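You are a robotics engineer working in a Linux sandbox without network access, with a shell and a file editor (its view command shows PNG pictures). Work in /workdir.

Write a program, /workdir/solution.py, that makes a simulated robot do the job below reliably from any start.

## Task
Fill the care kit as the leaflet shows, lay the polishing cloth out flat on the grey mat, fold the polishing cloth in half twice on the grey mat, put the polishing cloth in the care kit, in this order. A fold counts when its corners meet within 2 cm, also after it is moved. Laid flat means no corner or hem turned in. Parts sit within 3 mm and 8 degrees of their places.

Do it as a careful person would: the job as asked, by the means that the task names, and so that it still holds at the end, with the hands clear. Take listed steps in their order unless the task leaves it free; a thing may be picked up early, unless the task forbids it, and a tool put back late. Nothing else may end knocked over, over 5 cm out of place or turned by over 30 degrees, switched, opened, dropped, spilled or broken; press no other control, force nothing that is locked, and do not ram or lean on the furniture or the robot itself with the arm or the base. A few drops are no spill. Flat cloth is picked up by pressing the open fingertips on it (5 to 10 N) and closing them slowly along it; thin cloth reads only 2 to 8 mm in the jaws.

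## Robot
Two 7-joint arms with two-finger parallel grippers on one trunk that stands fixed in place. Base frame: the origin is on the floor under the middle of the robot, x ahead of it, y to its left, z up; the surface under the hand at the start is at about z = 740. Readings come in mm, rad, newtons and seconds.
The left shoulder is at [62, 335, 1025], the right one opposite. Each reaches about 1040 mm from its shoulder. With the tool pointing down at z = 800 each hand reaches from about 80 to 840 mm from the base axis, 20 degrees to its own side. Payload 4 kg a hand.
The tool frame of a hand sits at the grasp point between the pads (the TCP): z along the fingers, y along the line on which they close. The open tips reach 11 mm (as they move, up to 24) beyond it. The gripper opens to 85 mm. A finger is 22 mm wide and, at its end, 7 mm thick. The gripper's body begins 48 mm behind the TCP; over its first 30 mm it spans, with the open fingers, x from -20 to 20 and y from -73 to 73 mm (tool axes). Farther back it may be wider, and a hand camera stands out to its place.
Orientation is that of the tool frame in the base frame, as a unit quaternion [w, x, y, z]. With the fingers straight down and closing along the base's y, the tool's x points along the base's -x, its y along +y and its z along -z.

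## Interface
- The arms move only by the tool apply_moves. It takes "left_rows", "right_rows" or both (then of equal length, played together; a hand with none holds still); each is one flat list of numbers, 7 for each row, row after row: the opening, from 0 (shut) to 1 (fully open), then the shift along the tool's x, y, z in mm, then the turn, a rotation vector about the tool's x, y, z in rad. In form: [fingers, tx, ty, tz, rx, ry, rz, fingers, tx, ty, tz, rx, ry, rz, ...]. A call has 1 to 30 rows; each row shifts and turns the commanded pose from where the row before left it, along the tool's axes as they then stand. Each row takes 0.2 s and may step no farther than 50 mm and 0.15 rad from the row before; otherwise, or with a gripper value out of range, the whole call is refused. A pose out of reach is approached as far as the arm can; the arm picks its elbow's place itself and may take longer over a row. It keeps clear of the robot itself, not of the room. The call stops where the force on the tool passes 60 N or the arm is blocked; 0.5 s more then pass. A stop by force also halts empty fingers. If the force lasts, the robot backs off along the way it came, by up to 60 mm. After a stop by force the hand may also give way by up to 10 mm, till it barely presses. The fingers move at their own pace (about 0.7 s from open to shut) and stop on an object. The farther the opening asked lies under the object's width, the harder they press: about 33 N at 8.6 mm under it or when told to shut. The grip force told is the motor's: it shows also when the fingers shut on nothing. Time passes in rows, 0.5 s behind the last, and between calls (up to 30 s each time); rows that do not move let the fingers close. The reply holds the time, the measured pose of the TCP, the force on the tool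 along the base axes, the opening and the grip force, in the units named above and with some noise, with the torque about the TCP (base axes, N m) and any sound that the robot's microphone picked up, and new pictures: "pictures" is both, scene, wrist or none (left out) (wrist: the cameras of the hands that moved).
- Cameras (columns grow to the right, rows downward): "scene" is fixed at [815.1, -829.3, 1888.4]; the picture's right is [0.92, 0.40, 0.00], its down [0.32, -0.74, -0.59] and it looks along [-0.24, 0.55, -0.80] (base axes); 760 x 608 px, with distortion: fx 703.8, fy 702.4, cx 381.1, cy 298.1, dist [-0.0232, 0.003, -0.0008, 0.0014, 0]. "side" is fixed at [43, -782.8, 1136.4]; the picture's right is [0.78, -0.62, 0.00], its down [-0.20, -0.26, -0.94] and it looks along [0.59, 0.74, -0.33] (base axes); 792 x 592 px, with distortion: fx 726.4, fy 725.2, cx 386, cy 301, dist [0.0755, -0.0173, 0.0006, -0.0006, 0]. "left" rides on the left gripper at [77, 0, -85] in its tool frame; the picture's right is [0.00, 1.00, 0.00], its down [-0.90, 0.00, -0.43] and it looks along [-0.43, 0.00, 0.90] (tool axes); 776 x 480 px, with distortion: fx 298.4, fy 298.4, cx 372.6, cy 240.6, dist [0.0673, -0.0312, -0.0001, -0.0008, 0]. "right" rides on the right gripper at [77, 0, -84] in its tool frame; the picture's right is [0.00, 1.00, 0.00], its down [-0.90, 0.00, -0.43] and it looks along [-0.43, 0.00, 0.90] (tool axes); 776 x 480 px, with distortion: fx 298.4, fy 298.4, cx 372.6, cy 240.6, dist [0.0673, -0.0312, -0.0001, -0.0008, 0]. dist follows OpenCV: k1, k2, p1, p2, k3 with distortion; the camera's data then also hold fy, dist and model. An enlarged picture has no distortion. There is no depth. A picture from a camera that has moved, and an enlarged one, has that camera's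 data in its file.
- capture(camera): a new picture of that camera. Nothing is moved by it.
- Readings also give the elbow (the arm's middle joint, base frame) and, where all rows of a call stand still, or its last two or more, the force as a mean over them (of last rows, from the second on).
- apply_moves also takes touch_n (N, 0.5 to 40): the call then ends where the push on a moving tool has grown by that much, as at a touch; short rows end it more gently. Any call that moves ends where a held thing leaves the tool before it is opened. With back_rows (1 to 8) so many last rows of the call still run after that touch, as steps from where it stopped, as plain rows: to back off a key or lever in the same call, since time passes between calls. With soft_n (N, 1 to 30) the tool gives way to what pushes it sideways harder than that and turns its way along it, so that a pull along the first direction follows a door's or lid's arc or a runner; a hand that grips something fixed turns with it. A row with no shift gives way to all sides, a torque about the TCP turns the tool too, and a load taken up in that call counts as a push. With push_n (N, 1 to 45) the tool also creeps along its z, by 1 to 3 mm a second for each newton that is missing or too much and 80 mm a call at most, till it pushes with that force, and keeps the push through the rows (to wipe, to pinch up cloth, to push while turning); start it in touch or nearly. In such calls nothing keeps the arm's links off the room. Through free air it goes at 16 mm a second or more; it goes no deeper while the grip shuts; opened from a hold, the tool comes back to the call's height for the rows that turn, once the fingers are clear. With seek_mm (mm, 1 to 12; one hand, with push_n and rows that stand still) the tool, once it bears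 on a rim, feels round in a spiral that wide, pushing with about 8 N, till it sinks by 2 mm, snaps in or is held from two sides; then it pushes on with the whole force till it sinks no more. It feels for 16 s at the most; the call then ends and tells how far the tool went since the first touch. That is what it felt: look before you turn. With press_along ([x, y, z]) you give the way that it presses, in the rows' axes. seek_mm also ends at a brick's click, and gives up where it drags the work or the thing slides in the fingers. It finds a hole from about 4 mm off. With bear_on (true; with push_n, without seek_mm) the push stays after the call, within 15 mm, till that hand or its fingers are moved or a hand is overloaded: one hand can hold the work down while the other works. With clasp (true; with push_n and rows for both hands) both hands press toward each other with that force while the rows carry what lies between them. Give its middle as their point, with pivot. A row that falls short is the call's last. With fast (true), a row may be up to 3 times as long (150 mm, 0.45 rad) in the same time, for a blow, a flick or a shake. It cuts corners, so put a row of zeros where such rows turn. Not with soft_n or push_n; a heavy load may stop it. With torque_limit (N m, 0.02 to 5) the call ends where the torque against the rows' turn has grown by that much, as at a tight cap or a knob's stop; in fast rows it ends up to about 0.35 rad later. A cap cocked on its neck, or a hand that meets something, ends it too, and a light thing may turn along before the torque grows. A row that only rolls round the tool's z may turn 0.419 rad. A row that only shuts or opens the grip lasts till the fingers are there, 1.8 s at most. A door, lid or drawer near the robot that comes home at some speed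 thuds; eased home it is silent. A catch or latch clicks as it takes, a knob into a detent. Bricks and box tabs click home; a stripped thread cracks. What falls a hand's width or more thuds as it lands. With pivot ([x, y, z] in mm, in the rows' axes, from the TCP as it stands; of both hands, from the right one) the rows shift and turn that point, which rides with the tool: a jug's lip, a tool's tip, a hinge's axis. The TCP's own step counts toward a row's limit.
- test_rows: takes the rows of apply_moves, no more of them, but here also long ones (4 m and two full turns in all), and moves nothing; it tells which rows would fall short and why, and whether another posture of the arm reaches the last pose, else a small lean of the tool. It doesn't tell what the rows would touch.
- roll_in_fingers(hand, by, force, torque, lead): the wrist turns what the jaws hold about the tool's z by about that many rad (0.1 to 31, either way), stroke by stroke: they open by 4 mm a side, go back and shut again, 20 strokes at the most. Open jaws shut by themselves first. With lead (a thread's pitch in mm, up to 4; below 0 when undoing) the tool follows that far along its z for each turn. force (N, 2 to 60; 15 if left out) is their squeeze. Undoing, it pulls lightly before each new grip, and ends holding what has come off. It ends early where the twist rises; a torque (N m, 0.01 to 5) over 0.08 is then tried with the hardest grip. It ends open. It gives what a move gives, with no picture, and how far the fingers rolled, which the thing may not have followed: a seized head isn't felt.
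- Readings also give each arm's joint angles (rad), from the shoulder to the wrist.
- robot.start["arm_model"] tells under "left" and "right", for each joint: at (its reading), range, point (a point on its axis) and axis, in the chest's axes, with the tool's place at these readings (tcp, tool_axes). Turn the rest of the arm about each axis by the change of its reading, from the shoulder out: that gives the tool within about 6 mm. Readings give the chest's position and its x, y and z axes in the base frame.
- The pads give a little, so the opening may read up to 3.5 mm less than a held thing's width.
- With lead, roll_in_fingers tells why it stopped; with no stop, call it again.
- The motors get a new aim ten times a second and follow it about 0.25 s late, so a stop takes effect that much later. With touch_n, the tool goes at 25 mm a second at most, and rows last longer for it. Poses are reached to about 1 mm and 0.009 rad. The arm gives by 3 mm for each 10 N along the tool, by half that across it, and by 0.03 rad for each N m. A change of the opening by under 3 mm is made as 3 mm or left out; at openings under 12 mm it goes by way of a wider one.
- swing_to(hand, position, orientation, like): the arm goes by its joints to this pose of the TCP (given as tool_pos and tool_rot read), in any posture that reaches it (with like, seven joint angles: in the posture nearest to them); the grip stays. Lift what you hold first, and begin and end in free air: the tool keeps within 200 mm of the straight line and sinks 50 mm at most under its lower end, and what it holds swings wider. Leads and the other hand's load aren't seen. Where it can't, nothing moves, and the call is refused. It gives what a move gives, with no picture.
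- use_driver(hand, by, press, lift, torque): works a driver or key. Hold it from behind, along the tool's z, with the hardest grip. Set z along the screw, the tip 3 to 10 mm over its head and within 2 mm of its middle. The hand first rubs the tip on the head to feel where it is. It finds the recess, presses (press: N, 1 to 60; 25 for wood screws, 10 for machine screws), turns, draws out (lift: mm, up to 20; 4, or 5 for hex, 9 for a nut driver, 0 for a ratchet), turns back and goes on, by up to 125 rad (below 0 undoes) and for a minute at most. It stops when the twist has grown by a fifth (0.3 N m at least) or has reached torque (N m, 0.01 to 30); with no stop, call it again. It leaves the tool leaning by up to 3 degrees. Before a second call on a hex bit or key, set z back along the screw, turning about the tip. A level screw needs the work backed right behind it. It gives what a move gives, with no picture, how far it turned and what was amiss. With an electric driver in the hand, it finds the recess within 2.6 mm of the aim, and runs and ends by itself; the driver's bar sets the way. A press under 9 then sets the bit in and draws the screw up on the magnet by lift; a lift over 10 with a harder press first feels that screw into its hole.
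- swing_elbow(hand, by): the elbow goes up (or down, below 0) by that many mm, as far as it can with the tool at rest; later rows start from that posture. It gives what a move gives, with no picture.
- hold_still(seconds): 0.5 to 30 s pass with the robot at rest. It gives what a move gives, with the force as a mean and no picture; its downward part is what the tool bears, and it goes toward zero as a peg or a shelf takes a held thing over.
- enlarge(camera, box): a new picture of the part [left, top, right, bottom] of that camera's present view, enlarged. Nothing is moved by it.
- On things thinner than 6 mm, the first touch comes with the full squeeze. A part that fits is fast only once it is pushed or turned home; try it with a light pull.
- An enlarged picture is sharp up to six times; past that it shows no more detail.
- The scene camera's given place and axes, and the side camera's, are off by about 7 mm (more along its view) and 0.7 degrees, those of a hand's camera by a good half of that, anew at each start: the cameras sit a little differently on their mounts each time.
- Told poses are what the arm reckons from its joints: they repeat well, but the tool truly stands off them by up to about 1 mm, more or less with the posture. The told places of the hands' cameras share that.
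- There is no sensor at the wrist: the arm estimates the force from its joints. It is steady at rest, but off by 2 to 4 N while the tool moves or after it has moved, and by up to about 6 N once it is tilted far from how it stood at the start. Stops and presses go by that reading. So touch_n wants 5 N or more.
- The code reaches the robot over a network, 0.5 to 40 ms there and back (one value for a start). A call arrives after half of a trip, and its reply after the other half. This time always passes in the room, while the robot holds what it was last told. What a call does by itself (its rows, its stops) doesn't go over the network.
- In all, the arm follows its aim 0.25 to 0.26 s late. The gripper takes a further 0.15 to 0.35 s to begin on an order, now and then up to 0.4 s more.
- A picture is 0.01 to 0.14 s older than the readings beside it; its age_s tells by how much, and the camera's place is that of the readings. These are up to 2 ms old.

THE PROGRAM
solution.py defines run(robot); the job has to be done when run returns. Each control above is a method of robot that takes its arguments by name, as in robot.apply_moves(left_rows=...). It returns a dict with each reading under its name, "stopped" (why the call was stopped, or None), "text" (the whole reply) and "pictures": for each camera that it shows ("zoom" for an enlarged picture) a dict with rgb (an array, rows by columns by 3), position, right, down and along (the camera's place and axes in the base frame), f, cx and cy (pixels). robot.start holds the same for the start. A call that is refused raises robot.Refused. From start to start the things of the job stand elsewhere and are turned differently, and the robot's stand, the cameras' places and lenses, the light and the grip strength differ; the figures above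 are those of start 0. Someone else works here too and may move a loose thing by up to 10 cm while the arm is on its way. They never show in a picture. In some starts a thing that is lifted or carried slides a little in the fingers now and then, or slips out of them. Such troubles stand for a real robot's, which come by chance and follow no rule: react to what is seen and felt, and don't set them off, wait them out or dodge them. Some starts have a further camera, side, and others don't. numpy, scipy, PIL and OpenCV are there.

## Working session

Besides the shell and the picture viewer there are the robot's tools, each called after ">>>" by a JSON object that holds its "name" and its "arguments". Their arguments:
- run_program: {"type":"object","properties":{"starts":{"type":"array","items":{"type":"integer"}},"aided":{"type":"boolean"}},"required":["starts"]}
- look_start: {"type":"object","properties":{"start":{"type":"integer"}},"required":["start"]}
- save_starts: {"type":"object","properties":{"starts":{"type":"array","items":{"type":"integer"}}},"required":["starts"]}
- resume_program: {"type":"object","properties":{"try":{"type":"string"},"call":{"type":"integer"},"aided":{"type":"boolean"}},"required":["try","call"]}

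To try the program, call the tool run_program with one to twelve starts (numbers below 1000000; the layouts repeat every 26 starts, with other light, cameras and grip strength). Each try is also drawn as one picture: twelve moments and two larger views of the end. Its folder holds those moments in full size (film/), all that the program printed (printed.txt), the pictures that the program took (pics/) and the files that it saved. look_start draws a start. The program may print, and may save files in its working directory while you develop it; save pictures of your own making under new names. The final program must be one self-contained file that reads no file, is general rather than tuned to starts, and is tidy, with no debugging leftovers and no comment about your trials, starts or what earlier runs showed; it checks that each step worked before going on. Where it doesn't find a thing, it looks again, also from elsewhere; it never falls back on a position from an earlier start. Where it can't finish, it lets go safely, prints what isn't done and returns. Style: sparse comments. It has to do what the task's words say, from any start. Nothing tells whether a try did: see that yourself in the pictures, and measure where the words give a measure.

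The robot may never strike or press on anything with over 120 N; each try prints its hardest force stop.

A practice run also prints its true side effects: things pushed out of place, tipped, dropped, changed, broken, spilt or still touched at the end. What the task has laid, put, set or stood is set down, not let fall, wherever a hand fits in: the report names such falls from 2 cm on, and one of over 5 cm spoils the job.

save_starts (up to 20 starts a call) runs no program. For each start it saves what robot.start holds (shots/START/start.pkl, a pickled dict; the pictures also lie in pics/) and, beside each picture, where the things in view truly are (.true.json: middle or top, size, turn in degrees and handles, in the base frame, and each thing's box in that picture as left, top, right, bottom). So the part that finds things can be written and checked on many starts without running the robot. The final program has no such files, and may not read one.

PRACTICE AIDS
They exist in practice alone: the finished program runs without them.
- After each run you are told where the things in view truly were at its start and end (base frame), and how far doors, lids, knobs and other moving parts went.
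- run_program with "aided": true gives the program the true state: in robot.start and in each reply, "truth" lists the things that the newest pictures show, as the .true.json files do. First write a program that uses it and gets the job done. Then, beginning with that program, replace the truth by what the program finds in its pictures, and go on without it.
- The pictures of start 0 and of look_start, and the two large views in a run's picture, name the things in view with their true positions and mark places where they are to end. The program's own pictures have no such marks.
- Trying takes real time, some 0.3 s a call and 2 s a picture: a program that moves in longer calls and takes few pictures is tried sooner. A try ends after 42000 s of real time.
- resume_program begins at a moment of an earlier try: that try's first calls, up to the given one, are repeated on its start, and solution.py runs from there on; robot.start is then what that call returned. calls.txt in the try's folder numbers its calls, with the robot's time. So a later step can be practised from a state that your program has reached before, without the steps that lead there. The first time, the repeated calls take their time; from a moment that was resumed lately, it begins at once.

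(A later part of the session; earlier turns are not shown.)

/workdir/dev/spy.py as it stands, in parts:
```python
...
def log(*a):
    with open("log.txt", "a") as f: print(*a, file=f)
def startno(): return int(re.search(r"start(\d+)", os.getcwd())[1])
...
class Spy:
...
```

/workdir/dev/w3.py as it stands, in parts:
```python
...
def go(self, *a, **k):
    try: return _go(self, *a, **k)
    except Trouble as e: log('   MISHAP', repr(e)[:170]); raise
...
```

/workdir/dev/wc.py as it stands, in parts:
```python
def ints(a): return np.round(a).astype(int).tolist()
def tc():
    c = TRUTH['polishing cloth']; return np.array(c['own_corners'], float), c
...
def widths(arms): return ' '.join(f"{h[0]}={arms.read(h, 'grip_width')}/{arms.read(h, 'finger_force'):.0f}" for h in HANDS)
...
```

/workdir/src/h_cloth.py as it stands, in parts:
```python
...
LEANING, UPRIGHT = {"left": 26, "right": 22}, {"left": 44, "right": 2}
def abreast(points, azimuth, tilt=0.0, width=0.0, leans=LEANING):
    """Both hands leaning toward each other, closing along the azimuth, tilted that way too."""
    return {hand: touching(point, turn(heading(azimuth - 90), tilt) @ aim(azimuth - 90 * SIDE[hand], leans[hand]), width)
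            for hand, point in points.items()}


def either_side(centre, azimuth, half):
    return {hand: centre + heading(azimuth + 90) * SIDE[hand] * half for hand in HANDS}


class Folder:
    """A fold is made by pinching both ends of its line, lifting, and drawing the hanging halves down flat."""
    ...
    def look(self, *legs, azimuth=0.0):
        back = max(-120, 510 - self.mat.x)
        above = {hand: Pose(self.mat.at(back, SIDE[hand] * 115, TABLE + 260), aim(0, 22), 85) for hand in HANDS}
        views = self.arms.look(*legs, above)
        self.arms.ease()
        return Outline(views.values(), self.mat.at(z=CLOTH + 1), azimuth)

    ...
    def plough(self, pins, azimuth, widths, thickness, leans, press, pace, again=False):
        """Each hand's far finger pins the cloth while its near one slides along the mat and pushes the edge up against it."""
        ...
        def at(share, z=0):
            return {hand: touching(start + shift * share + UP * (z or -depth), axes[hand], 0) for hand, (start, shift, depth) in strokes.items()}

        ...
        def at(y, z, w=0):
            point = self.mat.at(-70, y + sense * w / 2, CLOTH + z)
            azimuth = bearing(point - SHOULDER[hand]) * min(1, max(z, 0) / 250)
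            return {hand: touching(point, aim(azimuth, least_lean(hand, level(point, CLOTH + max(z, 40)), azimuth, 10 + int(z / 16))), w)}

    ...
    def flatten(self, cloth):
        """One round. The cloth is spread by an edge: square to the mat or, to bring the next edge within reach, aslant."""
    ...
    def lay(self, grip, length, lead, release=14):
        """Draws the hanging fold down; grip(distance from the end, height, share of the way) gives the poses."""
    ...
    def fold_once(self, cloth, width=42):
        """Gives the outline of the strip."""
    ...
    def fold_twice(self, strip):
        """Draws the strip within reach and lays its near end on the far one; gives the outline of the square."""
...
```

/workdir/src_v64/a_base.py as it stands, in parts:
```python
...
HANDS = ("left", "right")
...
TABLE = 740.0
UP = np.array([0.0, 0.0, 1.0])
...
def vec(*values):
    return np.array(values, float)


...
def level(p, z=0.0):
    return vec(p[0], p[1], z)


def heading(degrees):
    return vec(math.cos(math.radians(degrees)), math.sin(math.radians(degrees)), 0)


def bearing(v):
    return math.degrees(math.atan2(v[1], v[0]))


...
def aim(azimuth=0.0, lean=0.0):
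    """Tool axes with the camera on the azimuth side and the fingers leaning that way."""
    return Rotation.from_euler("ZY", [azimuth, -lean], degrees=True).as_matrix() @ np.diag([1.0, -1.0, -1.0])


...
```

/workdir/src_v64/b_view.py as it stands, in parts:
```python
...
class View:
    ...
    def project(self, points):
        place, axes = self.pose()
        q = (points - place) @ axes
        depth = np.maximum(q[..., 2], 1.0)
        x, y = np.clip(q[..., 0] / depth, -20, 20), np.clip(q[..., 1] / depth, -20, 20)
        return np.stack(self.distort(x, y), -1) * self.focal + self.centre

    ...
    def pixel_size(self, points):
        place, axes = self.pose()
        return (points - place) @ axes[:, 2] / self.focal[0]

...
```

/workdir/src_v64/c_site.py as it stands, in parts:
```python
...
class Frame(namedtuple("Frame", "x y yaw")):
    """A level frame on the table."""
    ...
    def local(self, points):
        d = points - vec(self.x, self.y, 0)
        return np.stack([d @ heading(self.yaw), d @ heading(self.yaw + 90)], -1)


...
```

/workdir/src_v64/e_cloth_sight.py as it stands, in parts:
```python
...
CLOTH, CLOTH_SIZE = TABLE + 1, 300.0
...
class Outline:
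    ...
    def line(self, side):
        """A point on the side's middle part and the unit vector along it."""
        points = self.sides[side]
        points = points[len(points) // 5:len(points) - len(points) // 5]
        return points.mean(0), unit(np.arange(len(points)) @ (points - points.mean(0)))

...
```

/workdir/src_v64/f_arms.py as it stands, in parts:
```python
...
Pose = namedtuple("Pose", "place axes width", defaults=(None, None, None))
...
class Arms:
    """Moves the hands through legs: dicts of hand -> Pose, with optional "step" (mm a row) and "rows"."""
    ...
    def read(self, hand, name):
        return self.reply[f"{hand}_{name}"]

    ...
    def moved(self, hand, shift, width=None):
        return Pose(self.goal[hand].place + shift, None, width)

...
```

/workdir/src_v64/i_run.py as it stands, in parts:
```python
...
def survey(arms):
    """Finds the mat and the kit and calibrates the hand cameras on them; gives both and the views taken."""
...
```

View /workdir/view/a.png

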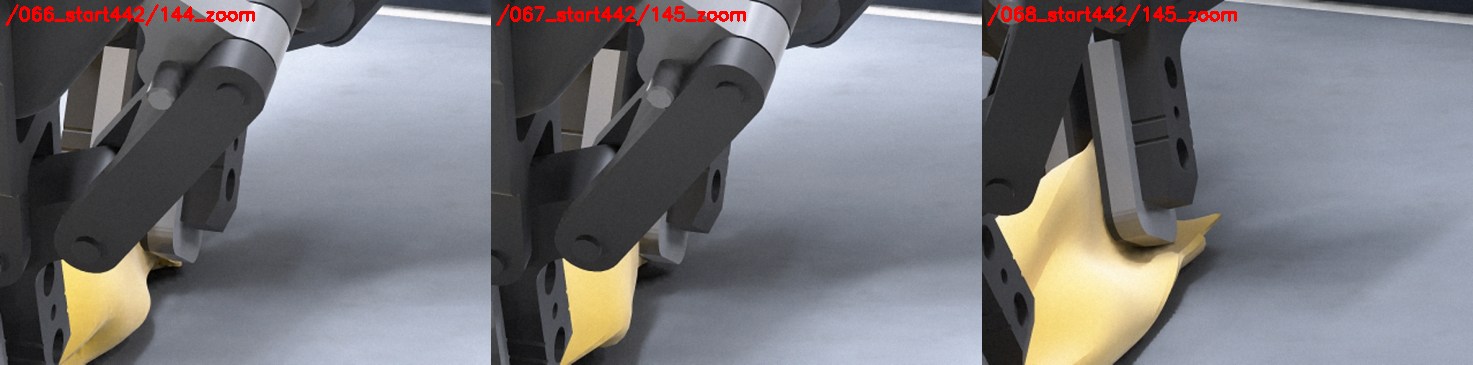

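```bash
cd /workdir; grep -h "self.plough\|def stow\|def plough" src_v49/h_cloth.py src_v51/h_cloth.py src_v62/h_cloth.py | cut -c1-200; cat > dev/f1.py <<'EOF'
def film_pose(point, az):
    axes = aim(az - 90, -55)
    return {"right": Pose(level(point, TABLE + 75) - heading(az + 90) * 135, axes, 85)}
def shot(arms, cam, point, half=42):
    uv = cam.project(point); k = half / cam.pixel_size(point)
    arms.robot.enlarge(camera='right', box=[int(uv[0] - k), int(uv[1] - k * .6), int(uv[0] + k), int(uv[1] + k * .6)])
def film(f, pin, az, deep, thick, lean, press, extra=12):
    arms = f.arms; W = deep + extra; C0 = tc()[0]
    def grip(z, w):
        tilt = math.degrees(math.asin(thick / (max(w, 14) + 6)))
        return abreast({"left": pin - heading(az) * w / 2 + UP * z}, az, tilt, w, {"left": lean})
    centre = pin - heading(az) * deep * 0.45 - heading(az + 90) * 12 + UP * 12
    pose = film_pose(centre, az)["right"]
    arms.go({"right": pose._replace(place=pose.place + vec(0, -40, 110), axes=aim(az - 90, 0))})
    cam = arms.look({"right": pose}, grip(110, W), grip(45, W), grip(14, W), free=False)["right"]
    def tell(tag):
        shot(arms, cam, centre); log('   ', tag, widths(arms), arms.read('left', 'contact_force'), ints(tc()[0] - C0))
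    tell('above')
    arms.go(*(grip(z, W) for z in (5, 0, -press, -press))); tell('pressed')
    ws = np.linspace(W, 13, int((W - 13) / 4) + 1)[1:]
    for part in np.array_split(ws, 4):
        arms.go(*(grip(-press, w) for w in part), grip(-press, part[-1])); tell(f'w {part[-1]:.0f}')
    arms.go(*[grip(-2, 0)] * 3); tell('shut')
    arms.go({"left": arms.moved("left", UP * 22 + heading(az) * 5)}, step=15); tell('lift')
    arms.go(grip(3, 0), grip(-1, 0), step=15)
    arms.go(*(grip(-1.4, w) for w in [0, *np.linspace(0, W, 7)[1:], W, W]), grip(4, W), grip(25, W)); tell('opened')
def cycle(f, square, leans, thick, pin=42, half=56, press=4, pace=4):
    arms = f.arms; C0 = tc()[0]
    point, across = square.line(1)
    frame = Frame(*point[:2], bearing(across) + 90)
    x, y = frame.local(square.points).T
    centre = (y[x < pin].min() + y[x < pin].max()) / 2
    f.plough(either_side(frame.at(pin, centre), frame.yaw, half), frame.yaw, dict.fromkeys(HANDS, pin + 14), thick, leans, press, pace)
    length = CLOTH_SIZE / 2 - pin
    arms.go({hand: arms.moved(hand, heading(frame.yaw) * 40 + UP * (length + 42)) for hand in HANDS}, step=30, holding=HANDS)
    end = frame.at(pin - 5, centre, CLOTH)
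    def grip(back, z, share): return abreast(either_side(end + vec(back, 0, z), 0, half), 0, 20 * share, 0, leans)
    arms.go(grip(length + 30, length + 45, 0), step=30)
    f.lay(grip, length, 30, 36)
    square = f.look(); C = tc()[0]; log('    CYCLE', ints((C - C[3] - C0 + C0[3])[:3, :2])); return square
PLAN = [('end', 46, 2.4, 2, 4), ('end', 46, 1.0, 2, 4), ('end', 30, 2.4, 2, 4), ('end', 62, 2.4, 2, 4),
        ('fold', 42, 0.8, 22, 4), ('fold', 42, 2.5, 2, 4), ('fold', 28, 2.5, 2, 4),
        ('cyc', 2.5), ('cyc', 2.5), ('cyc', 1.5), ('cyc', 3.5), ('cyc', 1.5)]
def run(robot):
    kind, *a = PLAN[startno() % 12]; robot = Spy(robot); arms = Arms(robot); mat, kit, views = survey(arms); f = Folder(arms, mat, kit); log(kind, a)
    try:
        cloth = f.flatten(f.look()); strip = f.fold_once(cloth)
        if kind == 'end':
            point, along = strip.line(2); frame = Frame(*point[:2], bearing(along)); x, y = frame.local(strip.points).T
            lane = y[x < x.min() + 40].min() + 14
            return film(f, frame.at(x[abs(y - lane) < 8].min() + a[0], lane), frame.yaw, *a)
        square = f.fold_twice(strip)
        if kind == 'fold':
            point, across = square.line(1); frame = Frame(*point[:2], bearing(across) + 90); x, y = frame.local(square.points).T
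            return film(f, frame.at(a[0], y[x < 42].min() + 16), frame.yaw, *a, 14)
        for _ in range(3): square = cycle(f, square, UPRIGHT, a[0])
    except Trouble as e:
        log('TROUBLE', repr(e))
EOF
dev/mk.sh dev/f1.py | grep -v "CELL\|HALF\|CORNER_"; cat dev/t8.py | head -30
```

```text
    def plough(self, pins, azimuth, widths, thickness, leans):
        self.plough(pins, frame.yaw, {hand: deep[hand] + 12 for hand in HANDS}, 2.0, UPRIGHT)
    def stow(self, square, pin=46, half=58):
        self.plough(either_side(frame.at(pin, centre), frame.yaw, half), frame.yaw, dict.fromkeys(HANDS, pin + 14), 4.2, LEANING)
    def plough(self, pins, azimuth, widths, thickness, leans, again=False):
            self.plough(pins, frame.yaw, {hand: deep[hand] + 12 for hand in HANDS}, V["thick"] + attempt, UPRIGHT, attempt > 0)
    def stow(self, square, half=56):
        self.plough(either_side(frame.at(pin, centre), frame.yaw, half), frame.yaw, dict.fromkeys(HANDS, pin + 14), 2.0, LEANING)
    def plough(self, pins, azimuth, widths, thickness, leans, again=False):
            self.plough(pins, frame.yaw, {hand: deep[hand] + 12 for hand in HANDS}, V["thick"] + attempt, UPRIGHT, attempt > 0)
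    def stow(self, square, half=56):
        self.plough(either_side(frame.at(pin, centre), frame.yaw, half), frame.yaw, dict.fromkeys(HANDS, pin + 14), 2.0, LEANING)
# dry run with made-up outlines: catches plain bugs and reach trouble
import sys,os; sys.path.insert(0,'/workdir/dev')
from fake import Fake
from truth import start
import inspect
os.makedirs('/tmp/start0',exist_ok=True); os.chdir('/tmp/start0'); open('log.txt','w')
exec(''.join(open('/workdir/src/'+f).read() for f in sorted(os.listdir('/workdir/src')) if f[0]<'i'))
SHAPE=[None]
def cloth_mask(views,chart):
    fr,hx,hy=SHAPE[0]; x,y=np.moveaxis(fr.local(chart.points),-1,0); return np.uint8((abs(x)<hx)&(abs(y)<hy))
class F(Fake):
    def apply_moves(s,**k):
        for h in HANDS:
            rows=k.get(h+'_rows')
            if not rows: continue
            p=np.array(s.r[h+'_tool_pos']); q=s.r[h+'_tool_rot']; A=Rotation.from_quat([*q[1:],q[0]]); L=[]
            for w in np.reshape(rows,(-1,7)):
                p=p+A.apply(w[1:4]); A=A*Rotation.from_rotvec(w[4:]); L.append(stretch(h,Pose(p,A.as_matrix())))
            if max(L)>712 or min(L)<280: print('   reach',h,int(min(L)),int(max(L)),[f.function for f in inspect.stack()[2:5]])
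        k.pop('pictures',None); return Fake.apply_moves(s,**k)
Arms.look=lambda self,*legs,free=True,**o:(self.go(*legs,**o),{h:None for h in HANDS})[1]
Arms.ease=lambda self:None
track_kit=lambda v,k,e:k
def rec(f,mx,my):
    look=f.look; shapes=[(Frame(mx-70,my,0),60,130),(Frame(mx-70,my+60,0),40,190),(Frame(mx-70,my+110,0),40,200),(Frame(mx-130,my,45),150,150)]
    def fake(*a,**k):
        if shapes: SHAPE[0]=shapes.pop(0)
        return look(*a,**k)
    SHAPE[0]=(Frame(*f.kit.at(-160)[:2],0),74,74); c=look(); f.look=fake
    try: f.shake_out(c)
```

>>> {"name": "run_program", "arguments": {"starts": [508,509,510,511,512,513,514,515,516,517,518,519], "aided": true}}

```text
start 508: the program ran to its end; ended at 145 s after 55 calls; force stops 0; side effects: none; picture: runs/072_start508/film.png
truly, at the start (base frame, mm): link tube middle [388.0, 343.0, 769.0], turned 60.0 degrees; cleaner bottle middle [617.0, 380.0, 776.0], turned 22.0 degrees; polish tin middle [444.0, 495.0, 754.0], turned 142.0 degrees; black loupe middle [621.0, 303.0, 757.0], turned -77.0 degrees; polishing cloth middle [592.0, 107.0, 748.0], its own corners [[471.0, 107.0, 741.0], [433.0, 33.0, 742.0], [697.0, 27.0, 742.0], [673.0, 272.0, 743.0]], 44% lying open; grey mat top [565.0, 90.0, 740.0], turned -90.0 degrees; care kit top [507.0, -232.0, 745.0], turned -90.0 degrees; care kit middle [545.0, -232.0, 753.0], turned -90.0 degrees
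truly, at the end (base frame, mm): link tube middle [388.0, 343.0, 769.0], turned 60.0 degrees; cleaner bottle middle [617.0, 380.0, 776.0], turned 22.0 degrees; polish tin middle [444.0, 495.0, 754.0], turned 142.0 degrees; black loupe middle [621.0, 303.0, 757.0], turned -77.0 degrees; polishing cloth middle [556.0, -13.0, 743.0], its own corners [[623.0, -47.0, 743.0], [607.0, -107.0, 759.0], [623.0, -121.0, 747.0], [628.0, -27.0, 741.0]], 33% lying open; grey mat top [565.0, 90.0, 740.0], turned -90.0 degrees; care kit top [518.0, -240.0, 745.0], turned -90.0 degrees; care kit middle [556.0, -240.0, 753.0], turned -90.0 degrees; care kit leaflet middle [842.0, -79.0, 873.0], turned -93.0 degrees; steel clamp nut middle [428.0, -594.0, 755.0], turned -90.0 degrees; tool rest middle [495.0, -616.0, 765.0], turned -90.0 degrees; clamp board middle [462.0, -616.0, 753.0], turned -90.0 degrees; brass bearing cap middle [568.0, -620.0, 752.0], turned -90.0 degrees; steel clamp nut middle [428.0, -638.0, 755.0], turned -90.0 degrees; brass bearing cap middle [568.0, -676.0, 752.0], turned -90.0 degrees

start 509: the program ran to its end; ended at 167 s after 57 calls; force stops 0; side effects: none; picture: runs/072_start509/film.png
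truly, at the start (base frame, mm): link tube middle [622.0, 295.0, 769.0], turned -102.0 degrees; cleaner bottle middle [617.0, 244.0, 776.0], turned 176.0 degrees; polish tin middle [752.0, 318.0, 754.0], turned -35.0 degrees; black loupe middle [493.0, 286.0, 757.0], turned -165.0 degrees; polishing cloth middle [561.0, 19.0, 748.0], its own corners [[441.0, 35.0, 741.0], [395.0, -40.0, 742.0], [659.0, -67.0, 741.0], [658.0, 176.0, 742.0]], 45% lying open; grey mat top [565.0, -10.0, 740.0], turned -90.0 degrees; care kit top [507.0, -332.0, 745.0], turned -90.0 degrees; care kit middle [545.0, -332.0, 753.0], turned -90.0 degrees; care kit leaflet middle [867.0, 12.0, 873.0], turned -76.0 degrees
truly, at the end (base frame, mm): link tube middle [622.0, 295.0, 769.0], turned -102.0 degrees; cleaner bottle middle [617.0, 244.0, 776.0], turned 176.0 degrees; polish tin middle [752.0, 318.0, 754.0], turned -35.0 degrees; black loupe middle [493.0, 286.0, 757.0], turned -165.0 degrees; polishing cloth middle [569.0, 0.0, 745.0], its own corners [[639.0, -76.0, 748.0], [630.0, -74.0, 744.0], [632.0, -84.0, 742.0], [636.0, -70.0, 741.0]], 25% lying open; grey mat top [565.0, -10.0, 740.0], turned -90.0 degrees; care kit top [507.0, -332.0, 745.0], turned -90.0 degrees; care kit middle [545.0, -332.0, 753.0], turned -90.0 degrees; care kit leaflet middle [867.0, 12.0, 873.0], turned -76.0 degrees

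start 510: the program ran to its end; ended at 152 s after 57 calls; force stops 0; side effects: none; picture: runs/072_start510/film.png
truly, at the start (base frame, mm): link tube middle [608.0, 262.0, 769.0], turned 83.0 degrees; cleaner bottle middle [705.0, 413.0, 776.0], turned 171.0 degrees; polish tin middle [504.0, 251.0, 754.0], turned 30.0 degrees; black loupe middle [573.0, 346.0, 757.0], turned 3.0 degrees; polishing cloth middle [562.0, -26.0, 748.0], its own corners [[443.0, 3.0, 741.0], [388.0, -70.0, 747.0], [653.0, -121.0, 741.0], [676.0, 119.0, 742.0]], 44% lying open; grey mat top [565.0, -10.0, 740.0], turned -90.0 degrees; care kit top [507.0, -332.0, 745.0], turned -90.0 degrees; care kit middle [545.0, -332.0, 753.0], turned -90.0 degrees; care kit leaflet middle [845.0, -88.0, 873.0], turned -94.0 degrees
truly, at the end (base frame, mm): link tube middle [608.0, 262.0, 769.0], turned 83.0 degrees; cleaner bottle middle [705.0, 413.0, 776.0], turned 171.0 degrees; polish tin middle [504.0, 251.0, 754.0], turned 30.0 degrees; black loupe middle [573.0, 346.0, 757.0], turned 3.0 degrees; polishing cloth middle [558.0, -4.0, 745.0], its own corners [[627.0, -83.0, 746.0], [623.0, -82.0, 742.0], [613.0, -88.0, 743.0], [615.0, -77.0, 741.0]], 25% lying open; grey mat top [565.0, -10.0, 740.0], turned -90.0 degrees; care kit top [507.0, -332.0, 745.0], turned -90.0 degrees; care kit middle [545.0, -332.0, 753.0], turned -90.0 degrees; care kit leaflet middle [845.0, -88.0, 873.0], turned -94.0 degrees

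start 511: the program ran to its end; ended at 201 s after 58 calls; force stops 0; side effects: none; picture: runs/072_start511/film.png
truly, at the start (base frame, mm): link tube middle [686.0, 222.0, 769.0], turned 158.0 degrees; cleaner bottle middle [581.0, 389.0, 776.0], turned -152.0 degrees; polish tin middle [730.0, 382.0, 754.0], turned 118.0 degrees; black loupe middle [576.0, 208.0, 757.0], turned 110.0 degrees; polishing cloth middle [648.0, 27.0, 748.0], its own corners [[529.0, 46.0, 741.0], [479.0, -32.0, 745.0], [747.0, -57.0, 741.0], [745.0, 183.0, 742.0]], 44% lying open; grey mat top [615.0, -10.0, 740.0], turned -90.0 degrees; care kit top [557.0, -332.0, 745.0], turned -90.0 degrees; care kit middle [595.0, -332.0, 753.0], turned -90.0 degrees
truly, at the end (base frame, mm): link tube middle [686.0, 222.0, 769.0], turned 158.0 degrees; cleaner bottle middle [581.0, 389.0, 776.0], turned -152.0 degrees; polish tin middle [730.0, 382.0, 754.0], turned 118.0 degrees; black loupe middle [576.0, 208.0, 757.0], turned 110.0 degrees; polishing cloth middle [617.0, 10.0, 746.0], its own corners [[685.0, -64.0, 747.0], [684.0, -59.0, 743.0], [686.0, -62.0, 742.0], [705.0, -41.0, 741.0]], 25% lying open; grey mat top [615.0, -10.0, 740.0], turned -90.0 degrees; care kit top [557.0, -332.0, 745.0], turned -90.0 degrees; care kit middle [595.0, -332.0, 753.0], turned -90.0 degrees

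start 512: the program ran to its end; ended at 208 s after 64 calls; force stops 0; side effects: none; picture: runs/072_start512/film.png
truly, at the start (base frame, mm): link tube middle [707.0, 453.0, 769.0], turned -48.0 degrees; cleaner bottle middle [446.0, 264.0, 776.0], turned -22.0 degrees; polish tin middle [632.0, 316.0, 754.0], turned 116.0 degrees; black loupe middle [545.0, 402.0, 757.0], turned 175.0 degrees; polishing cloth middle [618.0, 57.0, 748.0], its own corners [[504.0, 99.0, 741.0], [440.0, 34.0, 750.0], [698.0, -48.0, 741.0], [751.0, 188.0, 742.0]], 44% lying open; grey mat top [615.0, 40.0, 740.0], turned -90.0 degrees; care kit top [557.0, -282.0, 745.0], turned -90.0 degrees; care kit middle [595.0, -282.0, 753.0], turned -90.0 degrees
truly, at the end (base frame, mm): link tube middle [707.0, 453.0, 769.0], turned -48.0 degrees; cleaner bottle middle [446.0, 264.0, 776.0], turned -22.0 degrees; polish tin middle [632.0, 316.0, 754.0], turned 116.0 degrees; black loupe middle [545.0, 402.0, 757.0], turned 175.0 degrees; polishing cloth middle [639.0, 9.0, 746.0], its own corners [[691.0, -74.0, 748.0], [689.0, -68.0, 745.0], [711.0, -72.0, 743.0], [706.0, -48.0, 741.0]], 25% lying open; grey mat top [615.0, 40.0, 740.0], turned -90.0 degrees; care kit top [557.0, -282.0, 745.0], turned -90.0 degrees; care kit middle [595.0, -282.0, 753.0], turned -90.0 degrees

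start 513: the program ran to its end; ended at 229 s after 62 calls; force stops 0; side effects: none; picture: runs/072_start513/film.png
truly, at the start (base frame, mm): link tube middle [679.0, 488.0, 769.0], turned -84.0 degrees; cleaner bottle middle [479.0, 480.0, 776.0], turned 174.0 degrees; polish tin middle [702.0, 409.0, 754.0], turned 132.0 degrees; black loupe middle [498.0, 306.0, 757.0], turned 138.0 degrees; polishing cloth middle [687.0, 155.0, 747.0], its own corners [[565.0, 168.0, 741.0], [521.0, 91.0, 744.0], [788.0, 74.0, 741.0], [782.0, 315.0, 742.0]], 44% lying open; grey mat top [665.0, 90.0, 740.0], turned -90.0 degrees; care kit top [607.0, -232.0, 745.0], turned -90.0 degrees; care kit middle [645.0, -232.0, 753.0], turned -90.0 degrees
truly, at the end (base frame, mm): link tube middle [679.0, 488.0, 769.0], turned -84.0 degrees; cleaner bottle middle [479.0, 480.0, 776.0], turned 174.0 degrees; polish tin middle [702.0, 409.0, 754.0], turned 132.0 degrees; black loupe middle [498.0, 306.0, 757.0], turned 138.0 degrees; polishing cloth middle [619.0, 8.0, 746.0], its own corners [[673.0, -78.0, 749.0], [696.0, -54.0, 744.0], [676.0, -79.0, 747.0], [696.0, -27.0, 740.0]], 26% lying open; grey mat top [665.0, 90.0, 740.0], turned -90.0 degrees; care kit top [607.0, -232.0, 745.0], turned -90.0 degrees; care kit middle [645.0, -232.0, 753.0], turned -90.0 degrees; care kit leaflet middle [953.0, 16.0, 873.0], turned -93.0 degrees

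start 514: the program ran to its end; ended at 241 s after 61 calls; force stops 0; side effects: none; picture: runs/072_start514/film.png
truly, at the start (base frame, mm): link tube middle [552.0, 446.0, 769.0], turned 169.0 degrees; cleaner bottle middle [521.0, 393.0, 776.0], turned 66.0 degrees; polish tin middle [713.0, 370.0, 754.0], turned -47.0 degrees; black loupe middle [636.0, 355.0, 757.0], turned -145.0 degrees; polishing cloth middle [709.0, 83.0, 748.0], its own corners [[591.0, 114.0, 741.0], [535.0, 42.0, 747.0], [798.0, -13.0, 741.0], [826.0, 227.0, 742.0]], 44% lying open; grey mat top [665.0, -10.0, 740.0], turned -90.0 degrees; care kit top [607.0, -332.0, 745.0], turned -90.0 degrees
truly, at the end (base frame, mm): link tube middle [552.0, 446.0, 769.0], turned 169.0 degrees; cleaner bottle middle [521.0, 393.0, 776.0], turned 66.0 degrees; polish tin middle [713.0, 370.0, 754.0], turned -47.0 degrees; black loupe middle [636.0, 355.0, 757.0], turned -145.0 degrees; polishing cloth middle [619.0, -2.0, 745.0], its own corners [[685.0, -78.0, 746.0], [693.0, -66.0, 746.0], [694.0, -76.0, 746.0], [691.0, -66.0, 741.0]], 24% lying open; grey mat top [665.0, -10.0, 740.0], turned -90.0 degrees; care kit top [607.0, -332.0, 745.0], turned -90.0 degrees; care kit middle [645.0, -332.0, 753.0], turned -90.0 degrees

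start 515: the program ran to its end; ended at 197 s after 66 calls; force stops 0; side effects: ck cloth is still touched; picture: runs/072_start515/film.png
truly, at the start (base frame, mm): link tube middle [628.0, 377.0, 769.0], turned 177.0 degrees; cleaner bottle middle [556.0, 235.0, 776.0], turned -39.0 degrees; polish tin middle [767.0, 262.0, 754.0], turned 4.0 degrees; black loupe middle [863.0, 220.0, 757.0], turned -161.0 degrees; polishing cloth middle [588.0, 41.0, 748.0], its own corners [[472.0, 80.0, 741.0], [412.0, 13.0, 743.0], [671.0, -58.0, 741.0], [716.0, 177.0, 742.0]], 44% lying open; grey mat top [615.0, -10.0, 740.0], turned -90.0 degrees; care kit top [557.0, -332.0, 745.0], turned -90.0 degrees; care kit middle [595.0, -332.0, 753.0], turned -90.0 degrees; care kit leaflet middle [886.0, -103.0, 873.0], turned -88.0 degrees
truly, at the end (base frame, mm): link tube middle [628.0, 377.0, 769.0], turned 177.0 degrees; cleaner bottle middle [556.0, 235.0, 776.0], turned -39.0 degrees; polish tin middle [767.0, 262.0, 754.0], turned 4.0 degrees; black loupe middle [863.0, 220.0, 757.0], turned -161.0 degrees; polishing cloth middle [743.0, -2.0, 836.0], its own corners [[751.0, -81.0, 780.0], [746.0, -77.0, 776.0], [738.0, -84.0, 781.0], [731.0, -71.0, 780.0]], 5% lying open; grey mat top [615.0, -10.0, 740.0], turned -90.0 degrees; care kit top [557.0, -332.0, 745.0], turned -90.0 degrees; care kit leaflet middle [886.0, -103.0, 873.0], turned -88.0 degrees; care kit middle [595.0, -332.0, 753.0], turned -90.0 degrees

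start 516: the program ran to its end; ended at 123 s after 46 calls; force stops 0; side effects: none; picture: runs/072_start516/film.png
truly, at the start (base frame, mm): link tube middle [545.0, 220.0, 769.0], turned -13.0 degrees; cleaner bottle middle [485.0, 217.0, 776.0], turned -133.0 degrees; polish tin middle [779.0, 361.0, 754.0], turned 42.0 degrees; black loupe middle [630.0, 278.0, 757.0], turned 17.0 degrees; polishing cloth middle [634.0, 23.0, 748.0], its own corners [[516.0, 57.0, 741.0], [458.0, -13.0, 748.0], [721.0, -75.0, 741.0], [754.0, 164.0, 741.0]], 44% lying open; grey mat top [665.0, -10.0, 740.0], turned -90.0 degrees; care kit top [607.0, -332.0, 745.0], turned -90.0 degrees; care kit middle [645.0, -332.0, 753.0], turned -90.0 degrees
truly, at the end (base frame, mm): link tube middle [545.0, 220.0, 769.0], turned -13.0 degrees; cleaner bottle middle [485.0, 217.0, 776.0], turned -133.0 degrees; polish tin middle [779.0, 361.0, 754.0], turned 42.0 degrees; black loupe middle [630.0, 278.0, 757.0], turned 17.0 degrees; polishing cloth middle [639.0, 12.0, 743.0], its own corners [[555.0, -95.0, 741.0], [544.0, -98.0, 741.0], [800.0, -12.0, 744.0], [799.0, -2.0, 741.0]], 50% lying open; grey mat top [665.0, -10.0, 740.0], turned -90.0 degrees; care kit top [607.0, -332.0, 745.0], turned -90.0 degrees; care kit middle [645.0, -332.0, 753.0], turned -90.0 degrees; care kit leaflet middle [982.0, -93.0, 873.0], turned -100.0 degrees

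start 517: the program ran to its end; ended at 132 s after 49 calls; force stops 0; side effects: none; picture: runs/072_start517/film.png
truly, at the start (base frame, mm): link tube middle [739.0, 166.0, 769.0], turned -15.0 degrees; cleaner bottle middle [528.0, 210.0, 776.0], turned 36.0 degrees; polish tin middle [603.0, 198.0, 754.0], turned 135.0 degrees; black loupe middle [549.0, 289.0, 757.0], turned -171.0 degrees; polishing cloth middle [667.0, -43.0, 748.0], its own corners [[546.0, -22.0, 741.0], [499.0, -100.0, 741.0], [766.0, -126.0, 741.0], [766.0, 115.0, 742.0]], 45% lying open; grey mat top [615.0, -60.0, 740.0], turned -90.0 degrees; care kit top [557.0, -382.0, 745.0], turned -90.0 degrees; care kit middle [595.0, -382.0, 753.0], turned -90.0 degrees
truly, at the end (base frame, mm): link tube middle [739.0, 166.0, 769.0], turned -15.0 degrees; cleaner bottle middle [528.0, 210.0, 776.0], turned 36.0 degrees; polish tin middle [603.0, 198.0, 754.0], turned 135.0 degrees; black loupe middle [549.0, 289.0, 757.0], turned -171.0 degrees; polishing cloth middle [590.0, 4.0, 743.0], its own corners [[502.0, -111.0, 742.0], [498.0, -107.0, 743.0], [752.0, -13.0, 742.0], [749.0, -13.0, 741.0]], 49% lying open; grey mat top [615.0, -60.0, 740.0], turned -90.0 degrees; care kit top [557.0, -382.0, 745.0], turned -90.0 degrees; care kit middle [595.0, -382.0, 753.0], turned -90.0 degrees; care kit leaflet middle [928.0, -209.0, 873.0], turned -86.0 degrees

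start 518: the program ran to its end; ended at 136 s after 48 calls; force stops 0; side effects: none; picture: runs/072_start518/film.png
truly, at the start (base frame, mm): link tube middle [504.0, 219.0, 769.0], turned -141.0 degrees; cleaner bottle middle [433.0, 295.0, 776.0], turned -121.0 degrees; polish tin middle [588.0, 384.0, 754.0], turned -142.0 degrees; black loupe middle [723.0, 331.0, 757.0], turned -137.0 degrees; polishing cloth middle [601.0, -82.0, 747.0], its own corners [[479.0, -92.0, 741.0], [447.0, -175.0, 746.0], [715.0, -143.0, 741.0], [668.0, 90.0, 742.0]], 43% lying open; grey mat top [615.0, -60.0, 740.0], turned -90.0 degrees; care kit top [557.0, -382.0, 745.0], turned -90.0 degrees; care kit middle [595.0, -382.0, 753.0], turned -90.0 degrees; care kit leaflet middle [880.0, -6.0, 873.0], turned -95.0 degrees
truly, at the end (base frame, mm): link tube middle [504.0, 219.0, 769.0], turned -141.0 degrees; cleaner bottle middle [433.0, 295.0, 776.0], turned -121.0 degrees; polish tin middle [588.0, 384.0, 754.0], turned -142.0 degrees; black loupe middle [723.0, 331.0, 757.0], turned -137.0 degrees; polishing cloth middle [569.0, -11.0, 742.0], its own corners [[447.0, -126.0, 741.0], [440.0, -125.0, 745.0], [729.0, -41.0, 742.0], [732.0, -30.0, 741.0]], 52% lying open; grey mat top [615.0, -60.0, 740.0], turned -90.0 degrees; care kit top [557.0, -382.0, 745.0], turned -90.0 degrees; care kit middle [595.0, -382.0, 753.0], turned -90.0 degrees; care kit leaflet middle [880.0, -6.0, 873.0], turned -95.0 degrees

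start 519: the program ran to its end; ended at 116 s after 47 calls; force stops 0; side effects: none; picture: runs/072_start519/film.png
truly, at the start (base frame, mm): link tube middle [586.0, 319.0, 769.0], turned 119.0 degrees; cleaner bottle middle [710.0, 265.0, 776.0], turned 120.0 degrees; polish tin middle [794.0, 277.0, 754.0], turned -83.0 degrees; black loupe middle [567.0, 267.0, 757.0], turned -3.0 degrees; polishing cloth middle [697.0, 70.0, 748.0], its own corners [[578.0, 103.0, 741.0], [522.0, 31.0, 748.0], [785.0, -26.0, 741.0], [817.0, 213.0, 742.0]], 44% lying open; grey mat top [665.0, 40.0, 740.0], turned -90.0 degrees; care kit top [607.0, -282.0, 745.0], turned -90.0 degrees; care kit middle [645.0, -282.0, 753.0], turned -90.0 degrees
truly, at the end (base frame, mm): link tube middle [586.0, 319.0, 769.0], turned 119.0 degrees; cleaner bottle middle [710.0, 265.0, 776.0], turned 120.0 degrees; polish tin middle [794.0, 277.0, 754.0], turned -83.0 degrees; black loupe middle [567.0, 267.0, 757.0], turned -3.0 degrees; polishing cloth middle [642.0, 16.0, 743.0], its own corners [[574.0, -91.0, 742.0], [571.0, -88.0, 741.0], [800.0, -2.0, 747.0], [799.0, 0.0, 741.0]], 48% lying open; grey mat top [665.0, 40.0, 740.0], turned -90.0 degrees; care kit top [607.0, -282.0, 745.0], turned -90.0 degrees; care kit middle [645.0, -282.0, 753.0], turned -90.0 degrees; care kit leaflet middle [972.0, -32.0, 873.0], turned -80.0 degrees; steel clamp nut middle [528.0, -644.0, 755.0], turned -90.0 degrees; tool rest middle [595.0, -666.0, 765.0], turned -90.0 degrees
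```

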